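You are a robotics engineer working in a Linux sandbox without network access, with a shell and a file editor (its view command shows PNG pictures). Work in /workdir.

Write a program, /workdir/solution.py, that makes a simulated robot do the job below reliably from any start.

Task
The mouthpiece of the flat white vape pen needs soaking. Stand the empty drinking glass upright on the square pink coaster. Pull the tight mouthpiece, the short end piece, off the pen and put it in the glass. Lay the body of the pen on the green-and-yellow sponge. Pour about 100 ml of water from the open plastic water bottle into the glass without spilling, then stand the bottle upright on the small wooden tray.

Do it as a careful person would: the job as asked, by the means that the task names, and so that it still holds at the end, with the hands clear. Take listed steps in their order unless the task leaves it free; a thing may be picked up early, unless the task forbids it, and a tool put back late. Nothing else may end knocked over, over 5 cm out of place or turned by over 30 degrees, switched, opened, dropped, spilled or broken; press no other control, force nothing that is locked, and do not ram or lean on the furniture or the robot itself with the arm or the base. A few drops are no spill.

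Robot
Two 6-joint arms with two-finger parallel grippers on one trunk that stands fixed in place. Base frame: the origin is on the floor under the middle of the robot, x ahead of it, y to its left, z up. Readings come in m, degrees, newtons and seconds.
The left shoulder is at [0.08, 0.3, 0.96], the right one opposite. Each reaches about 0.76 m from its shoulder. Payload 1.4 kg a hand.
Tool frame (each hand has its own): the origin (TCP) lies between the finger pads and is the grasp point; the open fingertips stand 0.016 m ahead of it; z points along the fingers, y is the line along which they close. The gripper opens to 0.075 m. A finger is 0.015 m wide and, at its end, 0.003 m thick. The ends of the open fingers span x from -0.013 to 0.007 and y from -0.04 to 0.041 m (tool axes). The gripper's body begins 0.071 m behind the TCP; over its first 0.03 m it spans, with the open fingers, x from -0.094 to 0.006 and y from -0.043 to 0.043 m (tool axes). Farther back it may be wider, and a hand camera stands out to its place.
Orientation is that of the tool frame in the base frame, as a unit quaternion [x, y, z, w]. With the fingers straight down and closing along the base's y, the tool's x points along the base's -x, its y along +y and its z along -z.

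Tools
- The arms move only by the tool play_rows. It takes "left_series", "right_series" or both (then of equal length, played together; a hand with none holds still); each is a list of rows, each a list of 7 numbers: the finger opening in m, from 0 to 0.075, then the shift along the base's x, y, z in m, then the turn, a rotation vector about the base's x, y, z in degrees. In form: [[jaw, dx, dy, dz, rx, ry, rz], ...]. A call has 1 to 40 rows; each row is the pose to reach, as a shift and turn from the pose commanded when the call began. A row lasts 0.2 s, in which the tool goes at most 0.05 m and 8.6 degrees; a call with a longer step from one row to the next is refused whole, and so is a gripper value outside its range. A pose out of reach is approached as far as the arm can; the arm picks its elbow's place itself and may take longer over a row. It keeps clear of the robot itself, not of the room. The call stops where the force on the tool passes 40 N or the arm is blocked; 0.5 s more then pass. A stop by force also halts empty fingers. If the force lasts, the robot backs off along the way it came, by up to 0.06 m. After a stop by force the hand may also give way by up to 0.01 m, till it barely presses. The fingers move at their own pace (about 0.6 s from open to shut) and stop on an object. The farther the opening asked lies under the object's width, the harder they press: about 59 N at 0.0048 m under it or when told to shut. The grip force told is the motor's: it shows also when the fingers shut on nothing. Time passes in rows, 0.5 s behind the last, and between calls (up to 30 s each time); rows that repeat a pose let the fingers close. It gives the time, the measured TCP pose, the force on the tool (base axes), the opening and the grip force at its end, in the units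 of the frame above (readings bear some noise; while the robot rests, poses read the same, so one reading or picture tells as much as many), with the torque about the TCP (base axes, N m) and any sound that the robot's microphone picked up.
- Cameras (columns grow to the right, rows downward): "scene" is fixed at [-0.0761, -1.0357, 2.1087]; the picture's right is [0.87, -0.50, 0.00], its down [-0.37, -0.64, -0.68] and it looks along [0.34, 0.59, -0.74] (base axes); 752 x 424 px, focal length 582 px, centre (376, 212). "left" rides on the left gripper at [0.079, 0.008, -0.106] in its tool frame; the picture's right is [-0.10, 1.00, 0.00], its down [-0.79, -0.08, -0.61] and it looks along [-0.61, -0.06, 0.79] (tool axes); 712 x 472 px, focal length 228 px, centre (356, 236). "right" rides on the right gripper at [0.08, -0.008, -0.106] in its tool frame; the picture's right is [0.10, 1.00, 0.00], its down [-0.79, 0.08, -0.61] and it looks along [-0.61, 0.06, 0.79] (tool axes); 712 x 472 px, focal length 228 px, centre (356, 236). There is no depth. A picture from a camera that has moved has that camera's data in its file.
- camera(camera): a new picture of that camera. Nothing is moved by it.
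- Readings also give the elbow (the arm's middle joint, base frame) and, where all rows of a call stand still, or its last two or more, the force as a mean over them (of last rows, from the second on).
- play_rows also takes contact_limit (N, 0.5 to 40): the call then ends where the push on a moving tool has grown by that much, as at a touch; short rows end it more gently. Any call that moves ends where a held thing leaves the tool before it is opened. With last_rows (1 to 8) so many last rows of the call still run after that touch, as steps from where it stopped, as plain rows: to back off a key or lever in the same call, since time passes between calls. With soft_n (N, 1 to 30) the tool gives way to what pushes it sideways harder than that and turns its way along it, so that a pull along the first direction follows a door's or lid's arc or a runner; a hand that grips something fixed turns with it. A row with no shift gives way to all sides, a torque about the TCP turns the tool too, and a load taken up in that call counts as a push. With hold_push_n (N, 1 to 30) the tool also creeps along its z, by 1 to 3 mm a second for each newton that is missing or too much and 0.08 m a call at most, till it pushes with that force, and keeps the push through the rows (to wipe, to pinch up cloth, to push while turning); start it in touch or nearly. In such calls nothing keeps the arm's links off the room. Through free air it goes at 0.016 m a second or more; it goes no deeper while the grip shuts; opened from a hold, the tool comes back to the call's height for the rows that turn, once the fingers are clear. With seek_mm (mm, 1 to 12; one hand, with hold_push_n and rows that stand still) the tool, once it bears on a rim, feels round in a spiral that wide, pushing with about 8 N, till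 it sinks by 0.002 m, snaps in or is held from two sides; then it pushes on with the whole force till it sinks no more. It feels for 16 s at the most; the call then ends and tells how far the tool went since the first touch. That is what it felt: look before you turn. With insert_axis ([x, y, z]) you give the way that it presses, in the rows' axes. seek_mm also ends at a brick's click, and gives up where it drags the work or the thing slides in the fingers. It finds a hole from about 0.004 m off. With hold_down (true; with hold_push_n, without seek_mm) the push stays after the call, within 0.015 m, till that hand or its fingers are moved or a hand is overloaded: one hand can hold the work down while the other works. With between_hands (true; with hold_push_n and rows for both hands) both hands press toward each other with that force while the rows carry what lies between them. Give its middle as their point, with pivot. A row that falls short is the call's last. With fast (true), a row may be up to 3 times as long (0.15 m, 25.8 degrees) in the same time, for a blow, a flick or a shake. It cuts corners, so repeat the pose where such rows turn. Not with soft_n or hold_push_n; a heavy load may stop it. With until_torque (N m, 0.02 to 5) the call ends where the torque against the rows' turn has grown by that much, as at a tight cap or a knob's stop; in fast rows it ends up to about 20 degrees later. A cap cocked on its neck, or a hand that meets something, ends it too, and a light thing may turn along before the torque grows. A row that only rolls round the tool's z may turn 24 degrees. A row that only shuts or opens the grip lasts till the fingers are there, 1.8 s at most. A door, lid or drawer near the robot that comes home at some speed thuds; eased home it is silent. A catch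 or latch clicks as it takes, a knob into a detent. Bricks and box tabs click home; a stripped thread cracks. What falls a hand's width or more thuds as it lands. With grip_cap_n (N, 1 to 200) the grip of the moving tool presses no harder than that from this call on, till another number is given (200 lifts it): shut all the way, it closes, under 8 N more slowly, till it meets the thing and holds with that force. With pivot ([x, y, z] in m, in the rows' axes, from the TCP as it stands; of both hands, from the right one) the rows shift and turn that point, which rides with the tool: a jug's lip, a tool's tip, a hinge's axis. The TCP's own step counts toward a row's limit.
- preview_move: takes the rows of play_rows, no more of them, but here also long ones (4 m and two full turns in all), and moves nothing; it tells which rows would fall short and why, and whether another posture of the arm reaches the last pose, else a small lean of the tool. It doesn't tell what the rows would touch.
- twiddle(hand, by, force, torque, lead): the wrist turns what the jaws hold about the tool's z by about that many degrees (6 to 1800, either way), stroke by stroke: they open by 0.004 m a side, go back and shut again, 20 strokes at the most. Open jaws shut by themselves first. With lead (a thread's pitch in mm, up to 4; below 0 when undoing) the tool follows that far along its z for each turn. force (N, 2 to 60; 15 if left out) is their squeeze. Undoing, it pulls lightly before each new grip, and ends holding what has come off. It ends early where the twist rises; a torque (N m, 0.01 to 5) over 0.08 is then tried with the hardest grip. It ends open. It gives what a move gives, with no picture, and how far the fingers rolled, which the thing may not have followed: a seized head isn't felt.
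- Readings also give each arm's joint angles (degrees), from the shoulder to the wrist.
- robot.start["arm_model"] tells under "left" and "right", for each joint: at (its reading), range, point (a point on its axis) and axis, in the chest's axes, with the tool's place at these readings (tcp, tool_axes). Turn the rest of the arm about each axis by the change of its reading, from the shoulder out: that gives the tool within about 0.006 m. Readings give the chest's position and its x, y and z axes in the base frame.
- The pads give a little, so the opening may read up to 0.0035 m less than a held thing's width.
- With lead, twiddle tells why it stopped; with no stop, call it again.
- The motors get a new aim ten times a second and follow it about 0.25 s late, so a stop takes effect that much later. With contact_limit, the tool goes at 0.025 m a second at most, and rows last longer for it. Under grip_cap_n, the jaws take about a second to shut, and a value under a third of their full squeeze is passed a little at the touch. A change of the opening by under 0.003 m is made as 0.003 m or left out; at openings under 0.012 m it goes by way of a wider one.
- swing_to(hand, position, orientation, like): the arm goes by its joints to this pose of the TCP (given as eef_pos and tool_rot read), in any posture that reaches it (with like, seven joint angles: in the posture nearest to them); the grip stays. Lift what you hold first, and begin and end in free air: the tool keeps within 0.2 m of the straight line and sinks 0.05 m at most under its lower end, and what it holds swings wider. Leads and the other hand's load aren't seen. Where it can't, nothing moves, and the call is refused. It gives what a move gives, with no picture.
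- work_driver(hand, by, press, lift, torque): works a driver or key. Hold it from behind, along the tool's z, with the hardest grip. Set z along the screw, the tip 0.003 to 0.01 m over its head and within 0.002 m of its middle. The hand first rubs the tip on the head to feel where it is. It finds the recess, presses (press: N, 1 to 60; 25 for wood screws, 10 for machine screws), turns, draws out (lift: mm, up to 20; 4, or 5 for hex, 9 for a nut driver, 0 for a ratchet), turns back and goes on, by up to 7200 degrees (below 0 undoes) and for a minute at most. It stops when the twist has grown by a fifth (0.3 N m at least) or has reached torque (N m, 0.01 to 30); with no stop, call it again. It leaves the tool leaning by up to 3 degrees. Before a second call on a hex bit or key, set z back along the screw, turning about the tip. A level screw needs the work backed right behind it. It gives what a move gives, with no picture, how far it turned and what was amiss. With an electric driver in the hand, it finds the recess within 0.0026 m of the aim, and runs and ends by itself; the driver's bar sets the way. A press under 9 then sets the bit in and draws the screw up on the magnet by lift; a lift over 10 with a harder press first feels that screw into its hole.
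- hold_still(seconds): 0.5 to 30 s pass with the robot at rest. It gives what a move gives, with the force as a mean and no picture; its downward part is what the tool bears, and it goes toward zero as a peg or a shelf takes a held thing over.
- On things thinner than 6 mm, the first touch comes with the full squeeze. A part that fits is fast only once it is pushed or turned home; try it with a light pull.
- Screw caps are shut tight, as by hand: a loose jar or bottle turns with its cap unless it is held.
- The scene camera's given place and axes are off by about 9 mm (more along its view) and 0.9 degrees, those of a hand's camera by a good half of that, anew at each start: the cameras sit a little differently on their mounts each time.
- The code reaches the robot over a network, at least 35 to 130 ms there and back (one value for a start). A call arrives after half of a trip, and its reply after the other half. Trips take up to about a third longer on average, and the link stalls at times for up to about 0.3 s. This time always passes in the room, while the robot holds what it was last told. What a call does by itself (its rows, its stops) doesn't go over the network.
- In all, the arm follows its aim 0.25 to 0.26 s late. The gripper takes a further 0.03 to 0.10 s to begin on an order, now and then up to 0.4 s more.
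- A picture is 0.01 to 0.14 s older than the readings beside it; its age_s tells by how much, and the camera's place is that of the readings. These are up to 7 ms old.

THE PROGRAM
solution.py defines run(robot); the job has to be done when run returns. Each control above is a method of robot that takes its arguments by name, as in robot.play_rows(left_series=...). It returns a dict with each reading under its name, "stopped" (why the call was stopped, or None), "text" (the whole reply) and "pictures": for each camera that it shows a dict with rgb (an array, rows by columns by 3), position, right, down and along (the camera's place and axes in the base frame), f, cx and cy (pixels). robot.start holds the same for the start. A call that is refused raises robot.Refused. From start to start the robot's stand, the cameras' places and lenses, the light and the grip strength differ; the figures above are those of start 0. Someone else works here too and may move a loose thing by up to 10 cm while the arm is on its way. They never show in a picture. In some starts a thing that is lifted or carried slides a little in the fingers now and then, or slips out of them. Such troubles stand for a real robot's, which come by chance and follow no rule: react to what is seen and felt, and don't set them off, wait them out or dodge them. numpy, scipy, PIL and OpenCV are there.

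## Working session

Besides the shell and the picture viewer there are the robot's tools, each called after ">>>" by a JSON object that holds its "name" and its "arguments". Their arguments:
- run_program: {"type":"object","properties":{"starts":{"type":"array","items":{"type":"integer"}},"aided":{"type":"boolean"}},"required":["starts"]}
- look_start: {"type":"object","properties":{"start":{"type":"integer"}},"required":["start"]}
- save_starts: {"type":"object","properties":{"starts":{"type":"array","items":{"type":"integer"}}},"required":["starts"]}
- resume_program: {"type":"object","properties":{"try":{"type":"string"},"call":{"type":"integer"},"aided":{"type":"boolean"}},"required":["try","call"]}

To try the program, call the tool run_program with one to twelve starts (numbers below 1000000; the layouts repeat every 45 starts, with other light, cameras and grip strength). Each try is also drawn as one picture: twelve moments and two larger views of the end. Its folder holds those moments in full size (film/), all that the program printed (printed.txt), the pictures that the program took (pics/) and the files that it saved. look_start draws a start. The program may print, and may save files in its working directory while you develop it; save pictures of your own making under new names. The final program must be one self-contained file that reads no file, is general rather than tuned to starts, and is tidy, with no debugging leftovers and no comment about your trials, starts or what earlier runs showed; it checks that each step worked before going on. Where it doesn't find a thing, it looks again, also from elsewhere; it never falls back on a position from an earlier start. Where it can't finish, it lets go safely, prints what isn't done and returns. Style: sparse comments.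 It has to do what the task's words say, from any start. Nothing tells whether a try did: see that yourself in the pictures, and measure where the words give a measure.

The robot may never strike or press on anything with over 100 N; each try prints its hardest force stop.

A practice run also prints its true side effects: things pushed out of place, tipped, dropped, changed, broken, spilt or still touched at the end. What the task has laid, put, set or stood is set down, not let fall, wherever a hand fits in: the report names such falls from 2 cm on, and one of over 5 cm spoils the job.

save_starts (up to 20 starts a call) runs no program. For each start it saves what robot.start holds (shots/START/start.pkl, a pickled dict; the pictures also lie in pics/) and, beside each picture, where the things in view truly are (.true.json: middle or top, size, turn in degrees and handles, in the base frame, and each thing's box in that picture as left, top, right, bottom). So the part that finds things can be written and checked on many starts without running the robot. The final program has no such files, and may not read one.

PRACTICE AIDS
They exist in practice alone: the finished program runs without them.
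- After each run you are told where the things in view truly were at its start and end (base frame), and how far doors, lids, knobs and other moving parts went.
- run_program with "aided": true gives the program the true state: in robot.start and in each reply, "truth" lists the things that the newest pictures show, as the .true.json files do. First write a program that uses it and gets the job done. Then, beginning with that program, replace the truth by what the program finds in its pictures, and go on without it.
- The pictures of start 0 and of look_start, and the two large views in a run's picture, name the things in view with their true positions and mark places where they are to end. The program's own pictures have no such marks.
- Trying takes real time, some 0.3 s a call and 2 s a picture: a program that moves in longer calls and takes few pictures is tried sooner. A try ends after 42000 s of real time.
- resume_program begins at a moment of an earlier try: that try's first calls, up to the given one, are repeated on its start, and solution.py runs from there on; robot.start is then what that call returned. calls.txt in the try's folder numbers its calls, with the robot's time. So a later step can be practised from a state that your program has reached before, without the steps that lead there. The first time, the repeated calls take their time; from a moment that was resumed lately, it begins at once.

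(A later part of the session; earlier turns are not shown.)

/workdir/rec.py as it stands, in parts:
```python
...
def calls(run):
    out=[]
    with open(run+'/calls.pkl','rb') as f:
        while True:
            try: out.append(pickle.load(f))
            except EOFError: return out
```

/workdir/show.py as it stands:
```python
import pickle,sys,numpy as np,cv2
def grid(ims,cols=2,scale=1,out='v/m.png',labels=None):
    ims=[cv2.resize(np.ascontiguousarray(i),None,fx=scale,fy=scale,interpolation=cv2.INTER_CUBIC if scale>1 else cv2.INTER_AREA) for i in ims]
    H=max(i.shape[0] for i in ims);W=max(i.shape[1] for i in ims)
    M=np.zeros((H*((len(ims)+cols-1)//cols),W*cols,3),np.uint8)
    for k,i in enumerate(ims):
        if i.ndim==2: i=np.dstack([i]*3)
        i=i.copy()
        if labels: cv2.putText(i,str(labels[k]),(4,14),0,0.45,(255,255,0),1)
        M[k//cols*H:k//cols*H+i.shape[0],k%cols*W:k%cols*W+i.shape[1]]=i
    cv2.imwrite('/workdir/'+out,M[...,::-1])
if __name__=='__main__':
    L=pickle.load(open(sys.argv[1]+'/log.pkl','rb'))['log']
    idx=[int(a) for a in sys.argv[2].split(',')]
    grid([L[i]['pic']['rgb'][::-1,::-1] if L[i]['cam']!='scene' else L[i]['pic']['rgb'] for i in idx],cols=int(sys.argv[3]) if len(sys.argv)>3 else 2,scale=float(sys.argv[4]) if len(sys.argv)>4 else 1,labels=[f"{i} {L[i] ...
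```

>>> {"name": "run_program", "arguments": {"starts": [135,136,137,138,139,140,141,142,143,144,145,146]}}

```text
start 135: the program ran to its end; ended at 267 s after 246 calls; force stops 0; side effects: none; picture: runs/032_start135/film.png
truly, at the start (base frame, m): drinking glass middle [0.53, -0.27, 0.796], turned -90.0 degrees; coaster middle [0.66, -0.15, 0.752], turned -90.0 degrees; vape pen middle [0.509, 0.232, 0.756], turned 68.0 degrees; vape mouthpiece middle [0.559, 0.212, 0.756], turned 68.0 degrees; sponge middle [0.5, -0.14, 0.766]; water bottle middle [0.67, -0.31, 0.856], turned -90.0 degrees; wooden tray middle [0.53, -0.4, 0.756], turned 0.0 degrees; end of the coiled cable middle [0.446, 0.318, 0.756], turned -79.0 degrees; headphone cable middle [0.443, 0.25, 0.655]; studio headphones middle [0.532, 0.045, 0.792], turned -66.0 degrees; computer mouse middle [0.554, 0.513, 0.763], turned -89.0 degrees; chequered mouse pad middle [0.584, 0.472, 0.751], turned -91.0 degrees; menu mouse button middle [0.587, 0.5, 0.764], slid to -0.0 (shut 0.0, open 0.001); main mouse button middle [0.587, 0.527, 0.763], slid to -0.0 (shut 0.0, open 0.001); G5 piano key middle [0.707, 0.307, 0.792], turned to -0.0 degrees (shut 0.0, open 3.0); A5 piano key middle [0.706, 0.281, 0.792], turned to -0.0 degrees (shut 0.0, open 3.0)
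truly, at the end (base frame, m): drinking glass middle [0.663, -0.151, 0.8], turned -82.0 degrees; coaster middle [0.66, -0.15, 0.752], turned -90.0 degrees; vape pen middle [0.499, -0.138, 0.788], turned 31.0 degrees; sponge middle [0.5, -0.142, 0.766]; water bottle middle [0.533, -0.398, 0.86], turned -100.0 degrees; wooden tray middle [0.53, -0.4, 0.756], turned 0.0 degrees; end of the coiled cable middle [0.446, 0.318, 0.756], turned -79.0 degrees; studio headphones middle [0.532, 0.045, 0.792], turned -66.0 degrees; headphone cable middle [0.443, 0.25, 0.655]; computer mouse middle [0.554, 0.513, 0.763], turned -89.0 degrees; chequered mouse pad middle [0.584, 0.472, 0.751], turned -91.0 degrees; menu mouse button middle [0.587, 0.5, 0.764], slid to -0.0 (shut 0.0, open 0.001); B5 piano key middle [0.705, 0.256, 0.792], turned to -0.0 degrees (shut 0.0, open 3.0); A5 piano key middle [0.706, 0.281, 0.792], turned to -0.0 degrees (shut 0.0, open 3.0); G5 piano key middle [0.707, 0.307, 0.792], turned to -0.0 degrees (shut 0.0, open 3.0); F5 piano key middle [0.707, 0.332, 0.792], turned to -0.0 degrees (shut 0.0, open 3.0)
truly, parts that move: menu mouse button slides from 0 (shut) to 1 (open) mm: -0 at the start, -0 to -0 on the way, -0 at the end; main mouse button slides from 0 (shut) to 1 (open) mm: -0 at the start, -0 to -0 on the way, -0 at the end; G5 piano key turns from 0 (shut) to 3 (open) degrees: -0 at the start, -0 to -0 on the way, -0 at the end; A5 piano key turns from 0 (shut) to 3 (open) degrees: -0 at the start, -0 to -0 on the way, -0 at the end; B4 piano key turns from 0 (shut) to 3 (open) degrees: -0 at the start, -0 to -0 on the way, -0 at the end; C5 piano key turns from 0 (shut) to 3 (open) degrees: -0 at the start, -0 to -0 on the way, -0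 at the end; A4 piano key turns from 0 (shut) to 3 (open) degrees: -0 at the start, -0 to -0 on the way, -0 at the end; second shift key slides from 0 (shut) to 1 (open) mm: -0 at the start, -0 to -0 on the way, -0 at the end
Done; the water stands 44 mm over the foot of the glass

start 136: the program ran to its end; ended at 280 s after 241 calls; force stops 0; side effects: none; picture: runs/032_start136/film.png
truly, at the start (base frame, m): drinking glass middle [0.53, -0.22, 0.796], turned -90.0 degrees; coaster middle [0.66, -0.1, 0.752], turned -90.0 degrees; vape pen middle [0.509, 0.282, 0.756], turned 68.0 degrees; vape mouthpiece middle [0.559, 0.262, 0.756], turned 68.0 degrees; sponge middle [0.5, -0.09, 0.766]; water bottle middle [0.67, -0.26, 0.856], turned -90.0 degrees; wooden tray middle [0.53, -0.35, 0.756], turned 0.0 degrees; end of the coiled cable middle [0.446, 0.368, 0.756], turned -79.0 degrees; studio headphones middle [0.532, 0.095, 0.792], turned -66.0 degrees; headphone cable middle [0.443, 0.3, 0.655]; chequered mouse pad middle [0.584, 0.522, 0.751], turned -91.0 degrees; B5 piano key middle [0.705, 0.306, 0.792], turned to -0.0 degrees (shut 0.0, open 3.0); A5 piano key middle [0.706, 0.331, 0.792], turned to -0.0 degrees (shut 0.0, open 3.0); computer mouse middle [0.554, 0.563, 0.763], turned -89.0 degrees; G5 piano key middle [0.707, 0.357, 0.792], turned to -0.0 degrees (shut 0.0, open 3.0); C6 piano key middle [0.714, 0.285, 0.792], turned to -0.0 degrees (shut 0.0, open 3.0)
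truly, at the end (base frame, m): drinking glass middle [0.657, -0.101, 0.8], turned -71.0 degrees; coaster middle [0.66, -0.1, 0.752], turned -90.0 degrees; vape pen middle [0.497, -0.089, 0.788], turned 33.0 degrees; sponge middle [0.502, -0.093, 0.766]; water bottle middle [0.527, -0.35, 0.86], turned -104.0 degrees; wooden tray middle [0.53, -0.35, 0.756], turned 0.0 degrees; end of the coiled cable middle [0.446, 0.368, 0.756], turned -79.0 degrees; studio headphones middle [0.532, 0.095, 0.792], turned -66.0 degrees; headphone cable middle [0.443, 0.3, 0.655]; B5 piano key middle [0.705, 0.306, 0.792], turned to -0.0 degrees (shut 0.0, open 3.0); A5 piano key middle [0.706, 0.331, 0.792], turned to -0.0 degrees (shut 0.0, open 3.0); C6 piano key middle [0.714, 0.285, 0.792], turned to -0.0 degrees (shut 0.0, open 3.0)
truly, parts that move: B5 piano key turns from 0 (shut) to 3 (open) degrees: -0 at the start, -0 to -0 on the way, -0 at the end; A5 piano key turns from 0 (shut) to 3 (open) degrees: -0 at the start, -0 to -0 on the way, -0 at the end; G5 piano key turns from 0 (shut) to 3 (open) degrees: -0 at the start, -0 to -0 on the way, -0 at the end; C6 piano key turns from 0 (shut) to 3 (open) degrees: -0 at the start, -0 to -0 on the way, -0 at the end; menu mouse button slides from 0 (shut) to 1 (open) mm: -0 at the start, -0 to -0 on the way, -0 at the end; main mouse button slides from 0 (shut) to 1 (open) mm: -0 at the start, -0 to -0 on the way, -0 at the end; D5 piano key turns from 0 (shut) to 3 (open) degrees: -0 at the start, -0 to -0 on the way, -0 at the end; E5 piano key turns from 0 (shut) to 3 (open) degrees: -0 at the start, -0 to -0 on the way, -0 at the end
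Done; the water stands 42 mm over the foot of the glass

start 137: the program ran to its end; ended at 269 s after 245 calls; force stops 0; side effects: none; picture: runs/032_start137/film.png
truly, at the start (base frame, m): drinking glass middle [0.48, -0.17, 0.796], turned -90.0 degrees; coaster middle [0.61, -0.05, 0.752], turned -90.0 degrees; vape pen middle [0.459, 0.332, 0.756], turned 68.0 degrees; vape mouthpiece middle [0.509, 0.312, 0.756], turned 68.0 degrees; sponge middle [0.45, -0.04, 0.766]; water bottle middle [0.62, -0.21, 0.856], turned -90.0 degrees; wooden tray middle [0.48, -0.3, 0.756], turned 0.0 degrees; end of the coiled cable middle [0.396, 0.418, 0.756], turned -79.0 degrees; studio headphones middle [0.482, 0.145, 0.792], turned -66.0 degrees; headphone cable middle [0.393, 0.35, 0.655]; B5 piano key middle [0.655, 0.356, 0.792], turned to -0.0 degrees (shut 0.0, open 3.0); C6 piano key middle [0.664, 0.335, 0.792], turned to -0.0 degrees (shut 0.0, open 3.0); A5 piano key middle [0.656, 0.381, 0.792], turned to -0.0 degrees (shut 0.0, open 3.0); G5 piano key middle [0.657, 0.407, 0.792], turned to -0.0 degrees (shut 0.0, open 3.0); F5 piano key middle [0.657, 0.432, 0.792], turned to -0.0 degrees (shut 0.0, open 3.0); coiled headphone cable middle [0.684, 0.325, 0.758]
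truly, at the end (base frame, m): drinking glass middle [0.611, -0.051, 0.8], turned -87.0 degrees; coaster middle [0.61, -0.05, 0.752], turned -90.0 degrees; vape pen middle [0.447, -0.04, 0.788], turned -10.0 degrees; sponge middle [0.45, -0.04, 0.766]; water bottle middle [0.472, -0.301, 0.86], turned -100.0 degrees; wooden tray middle [0.48, -0.3, 0.756], turned 0.0 degrees; studio headphones middle [0.482, 0.145, 0.792], turned -66.0 degrees; headphone cable middle [0.393, 0.35, 0.655]; B5 piano key middle [0.655, 0.356, 0.792], turned to -0.0 degrees (shut 0.0, open 3.0); C6 piano key middle [0.664, 0.335, 0.792], turned to -0.0 degrees (shut 0.0, open 3.0); A5 piano key middle [0.656, 0.381, 0.792], turned to -0.0 degrees (shut 0.0, open 3.0); G5 piano key middle [0.657, 0.407, 0.792], turned to -0.0 degrees (shut 0.0, open 3.0); F5 piano key middle [0.657, 0.432, 0.792], turned to -0.0 degrees (shut 0.0, open 3.0); A sharp 5 piano key middle [0.692, 0.366, 0.798], turned to -0.0 degrees (shut 0.0, open 3.0); E5 piano key middle [0.659, 0.451, 0.792], turned to -0.0 degrees (shut 0.0, open 3.0); coiled headphone cable middle [0.684, 0.325, 0.758]
truly, parts that move: B5 piano key turns from 0 (shut) to 3 (open) degrees: -0 at the start, -0 to -0 on the way, -0 at the end; C6 piano key turns from 0 (shut) to 3 (open) degrees: -0 at the start, -0 to -0 on the way, -0 at the end; A5 piano key turns from 0 (shut) to 3 (open) degrees: -0 at the start, -0 to -0 on the way, -0 at the end; G5 piano key turns from 0 (shut) to 3 (open) degrees: -0 at the start, -0 to -0 on the way, -0 at the end; F5 piano key turns from 0 (shut) to 3 (open) degrees: -0 at the start, -0 to -0 on the way, -0 at the end; A sharp 5 piano key turns from 0 (shut) to 3 (open) degrees: -0 at the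 start, -0 to -0 on the way, -0 at the end; E5 piano key turns from 0 (shut) to 3 (open) degrees: -0 at the start, -0 to -0 on the way, -0 at the end; D5 piano key turns from 0 (shut) to 3 (open) degrees: -0 at the start, -0 to -0 on the way, -0 at the end
Done; the water stands 41 mm over the foot of the glass

start 138: the program ran to its end; ended at 274 s after 247 calls; force stops 0; side effects: none; picture: runs/032_start138/film.png
truly, at the start (base frame, m): drinking glass middle [0.48, -0.22, 0.796], turned -90.0 degrees; coaster middle [0.61, -0.1, 0.752], turned -90.0 degrees; vape pen middle [0.459, 0.282, 0.756], turned 68.0 degrees; vape mouthpiece middle [0.509, 0.262, 0.756], turned 68.0 degrees; sponge middle [0.45, -0.09, 0.766]; water bottle middle [0.62, -0.26, 0.856], turned -90.0 degrees; wooden tray middle [0.48, -0.35, 0.756], turned 0.0 degrees; end of the coiled cable middle [0.396, 0.368, 0.756], turned -79.0 degrees; studio headphones middle [0.482, 0.095, 0.792], turned -66.0 degrees; headphone cable middle [0.393, 0.3, 0.655]; B5 piano key middle [0.655, 0.306, 0.792], turned to -0.0 degrees (shut 0.0, open 3.0); A5 piano key middle [0.656, 0.331, 0.792], turned to -0.0 degrees (shut 0.0, open 3.0); G5 piano key middle [0.657, 0.357, 0.792], turned to -0.0 degrees (shut 0.0, open 3.0); C6 piano key middle [0.664, 0.285, 0.792], turned to -0.0 degrees (shut 0.0, open 3.0); F5 piano key middle [0.657, 0.382, 0.792], turned to -0.0 degrees (shut 0.0, open 3.0); chequered mouse pad middle [0.534, 0.522, 0.751], turned -91.0 degrees
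truly, at the end (base frame, m): drinking glass middle [0.609, -0.101, 0.8], turned -86.0 degrees; coaster middle [0.61, -0.1, 0.752], turned -90.0 degrees; vape pen middle [0.449, -0.089, 0.788], turned 31.0 degrees; sponge middle [0.45, -0.091, 0.766]; water bottle middle [0.481, -0.352, 0.86], turned -101.0 degrees; wooden tray middle [0.48, -0.35, 0.756], turned 0.0 degrees; studio headphones middle [0.482, 0.095, 0.792], turned -66.0 degrees; headphone cable middle [0.393, 0.3, 0.655]; B5 piano key middle [0.655, 0.306, 0.792], turned to -0.0 degrees (shut 0.0, open 3.0); A5 piano key middle [0.656, 0.331, 0.792], turned to -0.0 degrees (shut 0.0, open 3.0); C6 piano key middle [0.664, 0.285, 0.792], turned to -0.0 degrees (shut 0.0, open 3.0); G5 piano key middle [0.657, 0.357, 0.792], turned to -0.0 degrees (shut 0.0, open 3.0); F5 piano key middle [0.657, 0.382, 0.792], turned to -0.0 degrees (shut 0.0, open 3.0); E5 piano key middle [0.659, 0.401, 0.792], turned to -0.0 degrees (shut 0.0, open 3.0); chequered mouse pad middle [0.534, 0.522, 0.751], turned -91.0 degrees; A sharp 5 piano key middle [0.692, 0.316, 0.798], turned to -0.0 degrees (shut 0.0, open 3.0)
truly, parts that move: B5 piano key turns from 0 (shut) to 3 (open) degrees: -0 at the start, -0 to -0 on the way, -0 at the end; A5 piano key turns from 0 (shut) to 3 (open) degrees: -0 at the start, -0 to -0 on the way, -0 at the end; G5 piano key turns from 0 (shut) to 3 (open) degrees: -0 at the start, -0 to -0 on the way, -0 at the end; C6 piano key turns from 0 (shut) to 3 (open) degrees: -0 at the start, -0 to -0 on the way, -0 at the end; F5 piano key turns from 0 (shut) to 3 (open) degrees: -0 at the start, -0 to -0 on the way, -0 at the end; E5 piano key turns from 0 (shut) to 3 (open) degrees: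 -0 at the start, -0 to -0 on the way, -0 at the end; menu mouse button slides from 0 (shut) to 1 (open) mm: -0 at the start, -0 to -0 on the way, -0 at the end; D5 piano key turns from 0 (shut) to 3 (open) degrees: -0 at the start, -0 to -0 on the way, -0 at the end
Done; the water stands 43 mm over the foot of the glass

start 139: the program ran to its end; ended at 287 s after 241 calls; force stops 0; side effects: none; picture: runs/032_start139/film.png
truly, at the start (base frame, m): drinking glass middle [0.53, -0.27, 0.796], turned -90.0 degrees; coaster middle [0.66, -0.15, 0.752], turned -90.0 degrees; vape pen middle [0.509, 0.232, 0.756], turned 68.0 degrees; vape mouthpiece middle [0.559, 0.212, 0.756], turned 68.0 degrees; sponge middle [0.5, -0.14, 0.766]; water bottle middle [0.67, -0.31, 0.856], turned -90.0 degrees; wooden tray middle [0.53, -0.4, 0.756], turned 0.0 degrees; end of the coiled cable middle [0.446, 0.318, 0.756], turned -79.0 degrees; headphone cable middle [0.443, 0.25, 0.655]; studio headphones middle [0.532, 0.045, 0.792], turned -66.0 degrees; computer mouse middle [0.554, 0.513, 0.763], turned -89.0 degrees; chequered mouse pad middle [0.584, 0.472, 0.751], turned -91.0 degrees; menu mouse button middle [0.587, 0.5, 0.764], slid to -0.0 (shut 0.0, open 0.001); main mouse button middle [0.587, 0.527, 0.763], slid to -0.0 (shut 0.0, open 0.001); A5 piano key middle [0.706, 0.281, 0.792], turned to -0.0 degrees (shut 0.0, open 3.0); G5 piano key middle [0.707, 0.307, 0.792], turned to -0.0 degrees (shut 0.0, open 3.0)
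truly, at the end (base frame, m): drinking glass middle [0.657, -0.149, 0.8], turned -86.0 degrees; coaster middle [0.66, -0.15, 0.752], turned -90.0 degrees; vape pen middle [0.499, -0.14, 0.788], turned 45.0 degrees; sponge middle [0.5, -0.144, 0.766]; water bottle middle [0.53, -0.4, 0.86], turned -101.0 degrees; wooden tray middle [0.53, -0.4, 0.756], turned 0.0 degrees; end of the coiled cable middle [0.446, 0.318, 0.756], turned -79.0 degrees; studio headphones middle [0.532, 0.045, 0.792], turned -66.0 degrees; headphone cable middle [0.443, 0.25, 0.655]; computer mouse middle [0.554, 0.513, 0.763], turned -89.0 degrees; chequered mouse pad middle [0.584, 0.472, 0.751], turned -91.0 degrees; menu mouse button middle [0.587, 0.5, 0.764], slid to -0.0 (shut 0.0, open 0.001); B5 piano key middle [0.705, 0.256, 0.792], turned to -0.0 degrees (shut 0.0, open 3.0); A5 piano key middle [0.706, 0.281, 0.792], turned to -0.0 degrees (shut 0.0, open 3.0); G5 piano key middle [0.707, 0.307, 0.792], turned to -0.0 degrees (shut 0.0, open 3.0); F5 piano key middle [0.707, 0.332, 0.792], turned to -0.0 degrees (shut 0.0, open 3.0)
truly, parts that move: menu mouse button slides from 0 (shut) to 1 (open) mm: -0 at the start, -0 to -0 on the way, -0 at the end; main mouse button slides from 0 (shut) to 1 (open) mm: -0 at the start, -0 to -0 on the way, -0 at the end; A5 piano key turns from 0 (shut) to 3 (open) degrees: -0 at the start, -0 to -0 on the way, -0 at the end; G5 piano key turns from 0 (shut) to 3 (open) degrees: -0 at the start, -0 to -0 on the way, -0 at the end; B4 piano key turns from 0 (shut) to 3 (open) degrees: -0 at the start, -0 to -0 on the way, -0 at the end; C5 piano key turns from 0 (shut) to 3 (open) degrees: -0 at the start, -0 to -0 on the way, -0 at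 the end; A4 piano key turns from 0 (shut) to 3 (open) degrees: -0 at the start, -0 to -0 on the way, -0 at the end; right arrow key slides from 0 (shut) to 1 (open) mm: -0 at the start, -0 to -0 on the way, -0 at the end
Done; the water stands 42 mm over the foot of the glass

start 140: the program ran to its end; ended at 274 s after 239 calls; force stops 0; side effects: none; picture: runs/032_start140/film.png
truly, at the start (base frame, m): drinking glass middle [0.53, -0.22, 0.796], turned -90.0 degrees; coaster middle [0.66, -0.1, 0.752], turned -90.0 degrees; vape pen middle [0.509, 0.282, 0.756], turned 68.0 degrees; vape mouthpiece middle [0.559, 0.262, 0.756], turned 68.0 degrees; sponge middle [0.5, -0.09, 0.766]; water bottle middle [0.67, -0.26, 0.856], turned -90.0 degrees; wooden tray middle [0.53, -0.35, 0.756], turned 0.0 degrees; end of the coiled cable middle [0.446, 0.368, 0.756], turned -79.0 degrees; studio headphones middle [0.532, 0.095, 0.792], turned -66.0 degrees; headphone cable middle [0.443, 0.3, 0.655]; chequered mouse pad middle [0.584, 0.522, 0.751], turned -91.0 degrees; B5 piano key middle [0.705, 0.306, 0.792], turned to -0.0 degrees (shut 0.0, open 3.0); A5 piano key middle [0.706, 0.331, 0.792], turned to -0.0 degrees (shut 0.0, open 3.0); computer mouse middle [0.554, 0.563, 0.763], turned -89.0 degrees; G5 piano key middle [0.707, 0.357, 0.792], turned to -0.0 degrees (shut 0.0, open 3.0); C6 piano key middle [0.714, 0.285, 0.792], turned to -0.0 degrees (shut 0.0, open 3.0)
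truly, at the end (base frame, m): drinking glass middle [0.66, -0.098, 0.8], turned -84.0 degrees; coaster middle [0.66, -0.1, 0.752], turned -90.0 degrees; vape pen middle [0.498, -0.09, 0.788], turned 33.0 degrees; sponge middle [0.499, -0.091, 0.766]; water bottle middle [0.527, -0.35, 0.86], turned -100.0 degrees; wooden tray middle [0.53, -0.35, 0.756], turned 0.0 degrees; end of the coiled cable middle [0.446, 0.368, 0.756], turned -79.0 degrees; studio headphones middle [0.532, 0.095, 0.792], turned -66.0 degrees; headphone cable middle [0.443, 0.3, 0.655]; B5 piano key middle [0.705, 0.306, 0.792], turned to -0.0 degrees (shut 0.0, open 3.0); A5 piano key middle [0.706, 0.331, 0.792], turned to -0.0 degrees (shut 0.0, open 3.0); C6 piano key middle [0.714, 0.285, 0.792], turned to -0.0 degrees (shut 0.0, open 3.0)
truly, parts that move: B5 piano key turns from 0 (shut) to 3 (open) degrees: -0 at the start, -0 to -0 on the way, -0 at the end; A5 piano key turns from 0 (shut) to 3 (open) degrees: -0 at the start, -0 to -0 on the way, -0 at the end; G5 piano key turns from 0 (shut) to 3 (open) degrees: -0 at the start, -0 to -0 on the way, -0 at the end; C6 piano key turns from 0 (shut) to 3 (open) degrees: -0 at the start, -0 to -0 on the way, -0 at the end; menu mouse button slides from 0 (shut) to 1 (open) mm: -0 at the start, -0 to -0 on the way, -0 at the end; main mouse button slides from 0 (shut) to 1 (open) mm: -0 at the start, -0 to -0 on the way, -0 at the end; D5 piano key turns from 0 (shut) to 3 (open) degrees: -0 at the start, -0 to -0 on the way, -0 at the end; E5 piano key turns from 0 (shut) to 3 (open) degrees: -0 at the start, -0 to -0 on the way, -0 at the end
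Done; the water stands 42 mm over the foot of the glass

start 141: the program ran to its end; ended at 290 s after 248 calls; force stops 0; side effects: none; picture: runs/032_start141/film.png
truly, at the start (base frame, m): drinking glass middle [0.48, -0.17, 0.796], turned -90.0 degrees; coaster middle [0.61, -0.05, 0.752], turned -90.0 degrees; vape pen middle [0.459, 0.332, 0.756], turned 68.0 degrees; vape mouthpiece middle [0.509, 0.312, 0.756], turned 68.0 degrees; sponge middle [0.45, -0.04, 0.766]; water bottle middle [0.62, -0.21, 0.856], turned -90.0 degrees; wooden tray middle [0.48, -0.3, 0.756], turned 0.0 degrees; end of the coiled cable middle [0.396, 0.418, 0.756], turned -79.0 degrees; studio headphones middle [0.482, 0.145, 0.792], turned -66.0 degrees; headphone cable middle [0.393, 0.35, 0.655]; B5 piano key middle [0.655, 0.356, 0.792], turned to -0.0 degrees (shut 0.0, open 3.0); C6 piano key middle [0.664, 0.335, 0.792], turned to -0.0 degrees (shut 0.0, open 3.0); A5 piano key middle [0.656, 0.381, 0.792], turned to -0.0 degrees (shut 0.0, open 3.0); coiled headphone cable middle [0.684, 0.325, 0.758]; A sharp 5 piano key middle [0.692, 0.366, 0.798], turned to -0.0 degrees (shut 0.0, open 3.0); G sharp 5 piano key middle [0.693, 0.393, 0.798], turned to -0.0 degrees (shut 0.0, open 3.0)
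truly, at the end (base frame, m): drinking glass middle [0.615, -0.052, 0.8], turned -83.0 degrees; coaster middle [0.61, -0.05, 0.752], turned -90.0 degrees; vape pen middle [0.448, -0.039, 0.788], turned -11.0 degrees; sponge middle [0.45, -0.04, 0.766]; water bottle middle [0.481, -0.301, 0.86], turned -99.0 degrees; wooden tray middle [0.48, -0.3, 0.756], turned 0.0 degrees; studio headphones middle [0.482, 0.145, 0.792], turned -66.0 degrees; headphone cable middle [0.393, 0.35, 0.655]; B5 piano key middle [0.655, 0.356, 0.792], turned to -0.0 degrees (shut 0.0, open 3.0); C6 piano key middle [0.664, 0.335, 0.792], turned to -0.0 degrees (shut 0.0, open 3.0); A5 piano key middle [0.656, 0.381, 0.792], turned to -0.0 degrees (shut 0.0, open 3.0); G5 piano key middle [0.657, 0.407, 0.792], turned to -0.0 degrees (shut 0.0, open 3.0); F5 piano key middle [0.657, 0.432, 0.792], turned to -0.0 degrees (shut 0.0, open 3.0); A sharp 5 piano key middle [0.692, 0.366, 0.798], turned to -0.0 degrees (shut 0.0, open 3.0); E5 piano key middle [0.659, 0.451, 0.792], turned to -0.0 degrees (shut 0.0, open 3.0); coiled headphone cable middle [0.684, 0.325, 0.758]
truly, parts that move: B5 piano key turns from 0 (shut) to 3 (open) degrees: -0 at the start, -0 to -0 on the way, -0 at the end; C6 piano key turns from 0 (shut) to 3 (open) degrees: -0 at the start, -0 to -0 on the way, -0 at the end; A5 piano key turns from 0 (shut) to 3 (open) degrees: -0 at the start, -0 to -0 on the way, -0 at the end; A sharp 5 piano key turns from 0 (shut) to 3 (open) degrees: -0 at the start, -0 to -0 on the way, -0 at the end; G sharp 5 piano key turns from 0 (shut) to 3 (open) degrees: -0 at the start, -0 to -0 on the way, -0 at the end; D5 piano key turns from 0 (shut) to 3 (open) degrees: -0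 at the start, -0 to -0 on the way, -0 at the end; G5 piano key turns from 0 (shut) to 3 (open) degrees: -0 at the start, -0 to -0 on the way, -0 at the end; E5 piano key turns from 0 (shut) to 3 (open) degrees: -0 at the start, -0 to -0 on the way, -0 at the end
Done; the water stands 40 mm over the foot of the glass

start 142: the program ran to its end; ended at 268 s after 241 calls; force stops 0; side effects: none; picture: runs/032_start142/film.png
truly, at the start (base frame, m): drinking glass middle [0.48, -0.22, 0.796], turned -90.0 degrees; coaster middle [0.61, -0.1, 0.752], turned -90.0 degrees; vape pen middle [0.459, 0.282, 0.756], turned 68.0 degrees; vape mouthpiece middle [0.509, 0.262, 0.756], turned 68.0 degrees; sponge middle [0.45, -0.09, 0.766]; water bottle middle [0.62, -0.26, 0.856], turned -90.0 degrees; wooden tray middle [0.48, -0.35, 0.756], turned 0.0 degrees; end of the coiled cable middle [0.396, 0.368, 0.756], turned -79.0 degrees; studio headphones middle [0.482, 0.095, 0.792], turned -66.0 degrees; headphone cable middle [0.393, 0.3, 0.655]; B5 piano key middle [0.655, 0.306, 0.792], turned to -0.0 degrees (shut 0.0, open 3.0); A5 piano key middle [0.656, 0.331, 0.792], turned to -0.0 degrees (shut 0.0, open 3.0); G5 piano key middle [0.657, 0.357, 0.792], turned to -0.0 degrees (shut 0.0, open 3.0); C6 piano key middle [0.664, 0.285, 0.792], turned to -0.0 degrees (shut 0.0, open 3.0); F5 piano key middle [0.657, 0.382, 0.792], turned to -0.0 degrees (shut 0.0, open 3.0); chequered mouse pad middle [0.534, 0.522, 0.751], turned -91.0 degrees
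truly, at the end (base frame, m): drinking glass middle [0.612, -0.099, 0.8], turned -86.0 degrees; coaster middle [0.61, -0.1, 0.752], turned -90.0 degrees; vape pen middle [0.453, -0.091, 0.788], turned 28.0 degrees; sponge middle [0.449, -0.09, 0.766]; water bottle middle [0.48, -0.352, 0.86], turned -102.0 degrees; wooden tray middle [0.48, -0.35, 0.756], turned 0.0 degrees; studio headphones middle [0.482, 0.095, 0.792], turned -66.0 degrees; headphone cable middle [0.393, 0.3, 0.655]; B5 piano key middle [0.655, 0.306, 0.792], turned to -0.0 degrees (shut 0.0, open 3.0); A5 piano key middle [0.656, 0.331, 0.792], turned to -0.0 degrees (shut 0.0, open 3.0); C6 piano key middle [0.664, 0.285, 0.792], turned to -0.0 degrees (shut 0.0, open 3.0); G5 piano key middle [0.657, 0.357, 0.792], turned to -0.0 degrees (shut 0.0, open 3.0); F5 piano key middle [0.657, 0.382, 0.792], turned to -0.0 degrees (shut 0.0, open 3.0); E5 piano key middle [0.659, 0.401, 0.792], turned to -0.0 degrees (shut 0.0, open 3.0); chequered mouse pad middle [0.534, 0.522, 0.751], turned -91.0 degrees; A sharp 5 piano key middle [0.692, 0.316, 0.798], turned to -0.0 degrees (shut 0.0, open 3.0)
truly, parts that move: B5 piano key turns from 0 (shut) to 3 (open) degrees: -0 at the start, -0 to -0 on the way, -0 at the end; A5 piano key turns from 0 (shut) to 3 (open) degrees: -0 at the start, -0 to -0 on the way, -0 at the end; G5 piano key turns from 0 (shut) to 3 (open) degrees: -0 at the start, -0 to -0 on the way, -0 at the end; C6 piano key turns from 0 (shut) to 3 (open) degrees: -0 at the start, -0 to -0 on the way, -0 at the end; F5 piano key turns from 0 (shut) to 3 (open) degrees: -0 at the start, -0 to -0 on the way, -0 at the end; E5 piano key turns from 0 (shut) to 3 (open) degrees: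 -0 at the start, -0 to -0 on the way, -0 at the end; D5 piano key turns from 0 (shut) to 3 (open) degrees: -0 at the start, -0 to -0 on the way, -0 at the end; C5 piano key turns from 0 (shut) to 3 (open) degrees: -0 at the start, -0 to -0 on the way, -0 at the end
Done; the water stands 43 mm over the foot of the glass

start 143: the program ran to its end; ended at 295 s after 251 calls; force stops 0; side effects: none; picture: runs/032_start143/film.png
truly, at the start (base frame, m): drinking glass middle [0.53, -0.27, 0.796], turned -90.0 degrees; coaster middle [0.66, -0.15, 0.752], turned -90.0 degrees; vape pen middle [0.509, 0.232, 0.756], turned 68.0 degrees; vape mouthpiece middle [0.559, 0.212, 0.756], turned 68.0 degrees; sponge middle [0.5, -0.14, 0.766]; water bottle middle [0.67, -0.31, 0.856], turned -90.0 degrees; wooden tray middle [0.53, -0.4, 0.756], turned 0.0 degrees; end of the coiled cable middle [0.446, 0.318, 0.756], turned -79.0 degrees; headphone cable middle [0.443, 0.25, 0.655]; studio headphones middle [0.532, 0.045, 0.792], turned -66.0 degrees; computer mouse middle [0.554, 0.513, 0.763], turned -89.0 degrees; chequered mouse pad middle [0.584, 0.472, 0.751], turned -91.0 degrees; menu mouse button middle [0.587, 0.5, 0.764], slid to -0.0 (shut 0.0, open 0.001); main mouse button middle [0.587, 0.527, 0.763], slid to -0.0 (shut 0.0, open 0.001); A5 piano key middle [0.706, 0.281, 0.792], turned to -0.0 degrees (shut 0.0, open 3.0); G5 piano key middle [0.707, 0.307, 0.792], turned to -0.0 degrees (shut 0.0, open 3.0)
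truly, at the end (base frame, m): drinking glass middle [0.661, -0.147, 0.8], turned -83.0 degrees; coaster middle [0.66, -0.15, 0.752], turned -90.0 degrees; vape pen middle [0.5, -0.139, 0.788], turned 30.0 degrees; sponge middle [0.5, -0.141, 0.766]; water bottle middle [0.531, -0.4, 0.86], turned -100.0 degrees; wooden tray middle [0.53, -0.4, 0.756], turned 0.0 degrees; end of the coiled cable middle [0.446, 0.318, 0.756], turned -79.0 degrees; studio headphones middle [0.532, 0.045, 0.792], turned -66.0 degrees; headphone cable middle [0.443, 0.25, 0.655]; computer mouse middle [0.554, 0.513, 0.763], turned -89.0 degrees; chequered mouse pad middle [0.584, 0.472, 0.751], turned -91.0 degrees; menu mouse button middle [0.587, 0.5, 0.764], slid to -0.0 (shut 0.0, open 0.001); B5 piano key middle [0.705, 0.256, 0.792], turned to -0.0 degrees (shut 0.0, open 3.0); A5 piano key middle [0.706, 0.281, 0.792], turned to -0.0 degrees (shut 0.0, open 3.0); G5 piano key middle [0.707, 0.307, 0.792], turned to -0.0 degrees (shut 0.0, open 3.0); F5 piano key middle [0.707, 0.332, 0.792], turned to -0.0 degrees (shut 0.0, open 3.0)
truly, parts that move: menu mouse button slides from 0 (shut) to 1 (open) mm: -0 at the start, -0 to -0 on the way, -0 at the end; main mouse button slides from 0 (shut) to 1 (open) mm: -0 at the start, -0 to -0 on the way, -0 at the end; A5 piano key turns from 0 (shut) to 3 (open) degrees: -0 at the start, -0 to -0 on the way, -0 at the end; G5 piano key turns from 0 (shut) to 3 (open) degrees: -0 at the start, -0 to -0 on the way, -0 at the end; B4 piano key turns from 0 (shut) to 3 (open) degrees: -0 at the start, -0 to -0 on the way, -0 at the end; C5 piano key turns from 0 (shut) to 3 (open) degrees: -0 at the start, -0 to -0 on the way, -0 at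 the end; A4 piano key turns from 0 (shut) to 3 (open) degrees: -0 at the start, -0 to -0 on the way, -0 at the end; second shift key slides from 0 (shut) to 1 (open) mm: -0 at the start, -0 to -0 on the way, -0 at the end
Done; the water stands 42 mm over the foot of the glass

start 144: the program ran to its end; ended at 301 s after 215 calls; force stops 0; side effects: none; picture: runs/032_start144/film.png
truly, at the start (base frame, m): drinking glass middle [0.53, -0.22, 0.796], turned -90.0 degrees; coaster middle [0.66, -0.1, 0.752], turned -90.0 degrees; vape pen middle [0.509, 0.282, 0.756], turned 68.0 degrees; vape mouthpiece middle [0.559, 0.262, 0.756], turned 68.0 degrees; sponge middle [0.5, -0.09, 0.766]; water bottle middle [0.67, -0.26, 0.856], turned -90.0 degrees; wooden tray middle [0.53, -0.35, 0.756], turned 0.0 degrees; end of the coiled cable middle [0.446, 0.368, 0.756], turned -79.0 degrees; studio headphones middle [0.532, 0.095, 0.792], turned -66.0 degrees; headphone cable middle [0.443, 0.3, 0.655]; chequered mouse pad middle [0.584, 0.522, 0.751], turned -91.0 degrees; B5 piano key middle [0.705, 0.306, 0.792], turned to -0.0 degrees (shut 0.0, open 3.0); A5 piano key middle [0.706, 0.331, 0.792], turned to -0.0 degrees (shut 0.0, open 3.0); computer mouse middle [0.554, 0.563, 0.763], turned -89.0 degrees; G5 piano key middle [0.707, 0.357, 0.792], turned to -0.0 degrees (shut 0.0, open 3.0); C6 piano key middle [0.714, 0.285, 0.792], turned to -0.0 degrees (shut 0.0, open 3.0)
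truly, at the end (base frame, m): drinking glass middle [0.665, -0.099, 0.8], turned -74.0 degrees; coaster middle [0.66, -0.1, 0.752], turned -90.0 degrees; vape pen middle [0.494, -0.089, 0.788], turned 33.0 degrees; sponge middle [0.502, -0.092, 0.766]; water bottle middle [0.528, -0.351, 0.86], turned -100.0 degrees; wooden tray middle [0.53, -0.35, 0.756], turned 0.0 degrees; end of the coiled cable middle [0.446, 0.368, 0.756], turned -79.0 degrees; studio headphones middle [0.532, 0.095, 0.792], turned -66.0 degrees; headphone cable middle [0.443, 0.3, 0.655]; B5 piano key middle [0.705, 0.306, 0.792], turned to -0.0 degrees (shut 0.0, open 3.0); A5 piano key middle [0.706, 0.331, 0.792], turned to -0.0 degrees (shut 0.0, open 3.0); C6 piano key middle [0.714, 0.285, 0.792], turned to -0.0 degrees (shut 0.0, open 3.0)
truly, parts that move: B5 piano key turns from 0 (shut) to 3 (open) degrees: -0 at the start, -0 to -0 on the way, -0 at the end; A5 piano key turns from 0 (shut) to 3 (open) degrees: -0 at the start, -0 to -0 on the way, -0 at the end; G5 piano key turns from 0 (shut) to 3 (open) degrees: -0 at the start, -0 to -0 on the way, -0 at the end; C6 piano key turns from 0 (shut) to 3 (open) degrees: -0 at the start, -0 to -0 on the way, -0 at the end; menu mouse button slides from 0 (shut) to 1 (open) mm: -0 at the start, -0 to -0 on the way, -0 at the end; main mouse button slides from 0 (shut) to 1 (open) mm: -0 at the start, -0 to -0 on the way, -0 at the end; E5 piano key turns from 0 (shut) to 3 (open) degrees: -0 at the start, -0 to -0 on the way, -0 at the end; F5 piano key turns from 0 (shut) to 3 (open) degrees: -0 at the start, -0 to -0 on the way, -0 at the end
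Done; the water stands 46 mm over the foot of the glass

start 145: the program ran to its end; ended at 269 s after 237 calls; force stops 0; side effects: none; picture: runs/032_start145/film.png
truly, at the start (base frame, m): drinking glass middle [0.48, -0.17, 0.796], turned -90.0 degrees; coaster middle [0.61, -0.05, 0.752], turned -90.0 degrees; vape pen middle [0.459, 0.332, 0.756], turned 68.0 degrees; vape mouthpiece middle [0.509, 0.312, 0.756], turned 68.0 degrees; sponge middle [0.45, -0.04, 0.766]; water bottle middle [0.62, -0.21, 0.856], turned -90.0 degrees; wooden tray middle [0.48, -0.3, 0.756], turned 0.0 degrees; end of the coiled cable middle [0.396, 0.418, 0.756], turned -79.0 degrees; studio headphones middle [0.482, 0.145, 0.792], turned -66.0 degrees; headphone cable middle [0.393, 0.35, 0.655]; B5 piano key middle [0.655, 0.356, 0.792], turned to -0.0 degrees (shut 0.0, open 3.0); C6 piano key middle [0.664, 0.335, 0.792], turned to -0.0 degrees (shut 0.0, open 3.0); A5 piano key middle [0.656, 0.381, 0.792], turned to -0.0 degrees (shut 0.0, open 3.0); G5 piano key middle [0.657, 0.407, 0.792], turned to -0.0 degrees (shut 0.0, open 3.0); A sharp 5 piano key middle [0.692, 0.366, 0.798], turned to -0.0 degrees (shut 0.0, open 3.0); coiled headphone cable middle [0.684, 0.325, 0.758]
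truly, at the end (base frame, m): drinking glass middle [0.617, -0.05, 0.8], turned -85.0 degrees; coaster middle [0.61, -0.05, 0.752], turned -90.0 degrees; vape pen middle [0.447, -0.038, 0.788], turned -11.0 degrees; sponge middle [0.45, -0.04, 0.766]; water bottle middle [0.487, -0.3, 0.86], turned -103.0 degrees; wooden tray middle [0.48, -0.3, 0.756], turned 0.0 degrees; studio headphones middle [0.482, 0.145, 0.792], turned -66.0 degrees; end of the coiled cable middle [0.396, 0.418, 0.756], turned -79.0 degrees; headphone cable middle [0.393, 0.35, 0.655]; B5 piano key middle [0.655, 0.356, 0.792], turned to -0.0 degrees (shut 0.0, open 3.0); C6 piano key middle [0.664, 0.335, 0.792], turned to -0.0 degrees (shut 0.0, open 3.0); A5 piano key middle [0.656, 0.381, 0.792], turned to -0.0 degrees (shut 0.0, open 3.0); G5 piano key middle [0.657, 0.407, 0.792], turned to -0.0 degrees (shut 0.0, open 3.0); F5 piano key middle [0.657, 0.432, 0.792], turned to -0.0 degrees (shut 0.0, open 3.0); A sharp 5 piano key middle [0.692, 0.366, 0.798], turned to -0.0 degrees (shut 0.0, open 3.0); E5 piano key middle [0.659, 0.451, 0.792], turned to -0.0 degrees (shut 0.0, open 3.0)
truly, parts that move: B5 piano key turns from 0 (shut) to 3 (open) degrees: -0 at the start, -0 to -0 on the way, -0 at the end; C6 piano key turns from 0 (shut) to 3 (open) degrees: -0 at the start, -0 to -0 on the way, -0 at the end; A5 piano key turns from 0 (shut) to 3 (open) degrees: -0 at the start, -0 to -0 on the way, -0 at the end; G5 piano key turns from 0 (shut) to 3 (open) degrees: -0 at the start, -0 to -0 on the way, -0 at the end; A sharp 5 piano key turns from 0 (shut) to 3 (open) degrees: -0 at the start, -0 to -0 on the way, -0 at the end; G sharp 5 piano key turns from 0 (shut) to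 3 (open) degrees: -0 at the start, -0 to -0 on the way, -0 at the end; F5 piano key turns from 0 (shut) to 3 (open) degrees: -0 at the start, -0 to -0 on the way, -0 at the end; E5 piano key turns from 0 (shut) to 3 (open) degrees: -0 at the start, -0 to -0 on the way, -0 at the end
Done; the water stands 43 mm over the foot of the glass

start 146: the program ran to its end; ended at 283 s after 254 calls; force stops 0; side effects: none; picture: runs/032_start146/film.png
truly, at the start (base frame, m): drinking glass middle [0.43, -0.27, 0.796], turned -90.0 degrees; coaster middle [0.56, -0.15, 0.752], turned -90.0 degrees; vape pen middle [0.409, 0.232, 0.756], turned 68.0 degrees; vape mouthpiece middle [0.459, 0.212, 0.756], turned 68.0 degrees; sponge middle [0.4, -0.14, 0.766]; water bottle middle [0.57, -0.31, 0.856], turned -90.0 degrees; wooden tray middle [0.43, -0.4, 0.756], turned 0.0 degrees; end of the coiled cable middle [0.346, 0.318, 0.756], turned -79.0 degrees; G5 piano key middle [0.607, 0.307, 0.792], turned to -0.0 degrees (shut 0.0, open 3.0); A5 piano key middle [0.606, 0.281, 0.792], turned to -0.0 degrees (shut 0.0, open 3.0); F5 piano key middle [0.607, 0.332, 0.792], turned to -0.0 degrees (shut 0.0, open 3.0); B5 piano key middle [0.605, 0.256, 0.792], turned to -0.0 degrees (shut 0.0, open 3.0); chequered mouse pad middle [0.484, 0.472, 0.751], turned -91.0 degrees; E5 piano key middle [0.609, 0.351, 0.792], turned to -0.0 degrees (shut 0.0, open 3.0); D5 piano key middle [0.61, 0.376, 0.792], turned to -0.0 degrees (shut 0.0, open 3.0); C6 piano key middle [0.614, 0.235, 0.792], turned to -0.0 degrees (shut 0.0, open 3.0)
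truly, at the end (base frame, m): drinking glass middle [0.561, -0.147, 0.8], turned -83.0 degrees; coaster middle [0.56, -0.15, 0.752], turned -90.0 degrees; vape pen middle [0.399, -0.143, 0.788], turned -8.0 degrees; sponge middle [0.4, -0.14, 0.766]; water bottle middle [0.428, -0.401, 0.86], turned -104.0 degrees; wooden tray middle [0.43, -0.4, 0.756], turned 0.0 degrees; studio headphones middle [0.432, 0.045, 0.792], turned -66.0 degrees; B5 piano key middle [0.605, 0.256, 0.792], turned to -0.0 degrees (shut 0.0, open 3.0); A5 piano key middle [0.606, 0.281, 0.792], turned to -0.0 degrees (shut 0.0, open 3.0); G5 piano key middle [0.607, 0.307, 0.792], turned to -0.0 degrees (shut 0.0, open 3.0); C6 piano key middle [0.614, 0.235, 0.792], turned to -0.0 degrees (shut 0.0, open 3.0); headphone cable middle [0.343, 0.25, 0.655]; F5 piano key middle [0.607, 0.332, 0.792], turned to -0.0 degrees (shut 0.0, open 3.0); E5 piano key middle [0.609, 0.351, 0.792], turned to -0.0 degrees (shut 0.0, open 3.0); chequered mouse pad middle [0.484, 0.472, 0.751], turned -91.0 degrees; computer mouse middle [0.454, 0.513, 0.763], turned -89.0 degrees
truly, parts that move: G5 piano key turns from 0 (shut) to 3 (open) degrees: -0 at the start, -0 to -0 on the way, -0 at the end; A5 piano key turns from 0 (shut) to 3 (open) degrees: -0 at the start, -0 to -0 on the way, -0 at the end; F5 piano key turns from 0 (shut) to 3 (open) degrees: -0 at the start, -0 to -0 on the way, -0 at the end; B5 piano key turns from 0 (shut) to 3 (open) degrees: -0 at the start, -0 to -0 on the way, -0 at the end; E5 piano key turns from 0 (shut) to 3 (open) degrees: -0 at the start, -0 to -0 on the way, -0 at the end; D5 piano key turns from 0 (shut) to 3 (open) degrees: -0 at the start, -0 to -0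 on the way, -0 at the end; C6 piano key turns from 0 (shut) to 3 (open) degrees: -0 at the start, -0 to -0 on the way, -0 at the end; B4 piano key turns from 0 (shut) to 3 (open) degrees: -0 at the start, -0 to -0 on the way, -0 at the end
Done; the water stands 41 mm over the foot of the glass
```

```bash
cd /workdir; ls runs/032_start144 runs/032_start144/pics | tail -22 | tr '\n' ' '; grep -n "hold_still" -A1 runs/032_start144/calls.txt | cut -c1-120; cat > t66.py <<'E'
import sys,glob,re,cv2,numpy as np
from show import grid
ims=[];labs=[]
for r in sorted(glob.glob(f'runs/{sys.argv[1]}_*')):
    L=[l for l in open(r+'/calls.txt') if re.match(r'\s*\d',l)]
    k=max(i for i,l in enumerate(L) if 'hold_still' in l)
    n=sum('camera' in l for l in L[:k+2])
    files=[f for f in sorted(glob.glob(r+'/pics/*.png'),key=lambda f:int(f.split('/')[-1].split('_')[0])) if '/000_' not in f and 'scene' not in f]
    im=cv2.imread(files[n-1])[::-1,::-1,::-1]
    ims.append(np.ascontiguousarray(im[170:370,256:456])); labs.append(r[-3:]+' '+files[n-1][-9:-4])
grid(ims,cols=4,scale=1.5,labels=labs)
E
python t66.py 032
```

```text
217_right.json 217_right.png 219_right.json 219_right.png 221_right.json 221_right.png 223_right.json 223_right.png 225_right.json 225_right.png 227_right.json 227_right.png 229_right.json 229_right.png 232_right.json 232_right.png 234_left.json 234_left.png 235_right.json 235_right.png 245_right.json 245_right.png 181:181 257.2 s hold_still
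182-182 257.3 s camera
```

View /workdir/v/m.png

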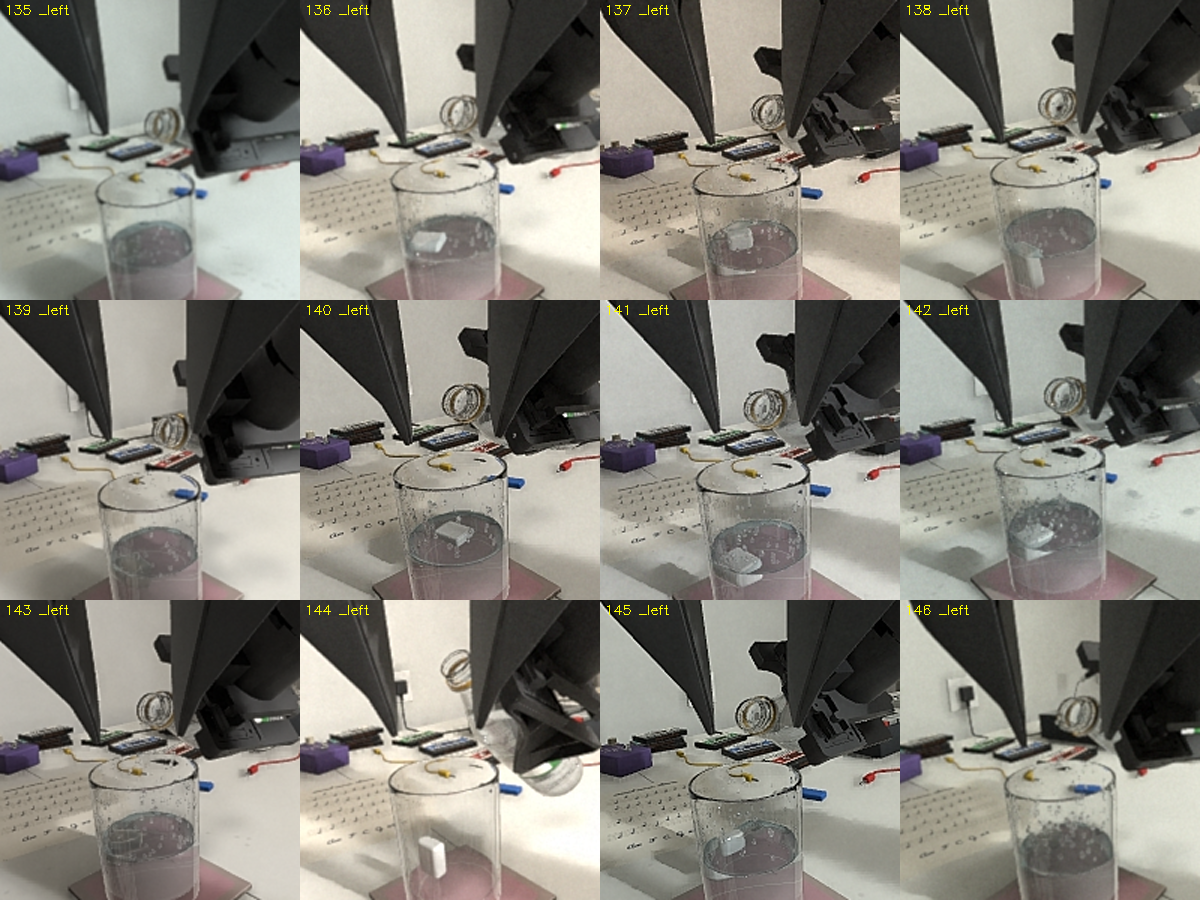

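```bash
cd /workdir; ls runs/032_start144/pics | grep left.png | tail -14 | tr '\n' ' '; cat > t67.py <<'E'
import sys,glob,cv2,numpy as np
from show import grid
fs=sorted(glob.glob(sys.argv[1]+'/pics/*left.png'),key=lambda f:int(f.split('/')[-1].split('_')[0]))[-9:-1]
grid([np.ascontiguousarray(cv2.imread(f)[::-1,::-1,::-1][190:410,256:456]) for f in fs],cols=4,scale=1.5,labels=[f[-12:-9] for f in fs])
E
python t67.py runs/032_start144
```

```text
093_left.png 096_left.png 144_left.png 146_left.png 156_left.png 176_left.png 192_left.png 195_left.png 199_left.png 202_left.png 205_left.png 208_left.png 211_left.png 234_left.png 
```

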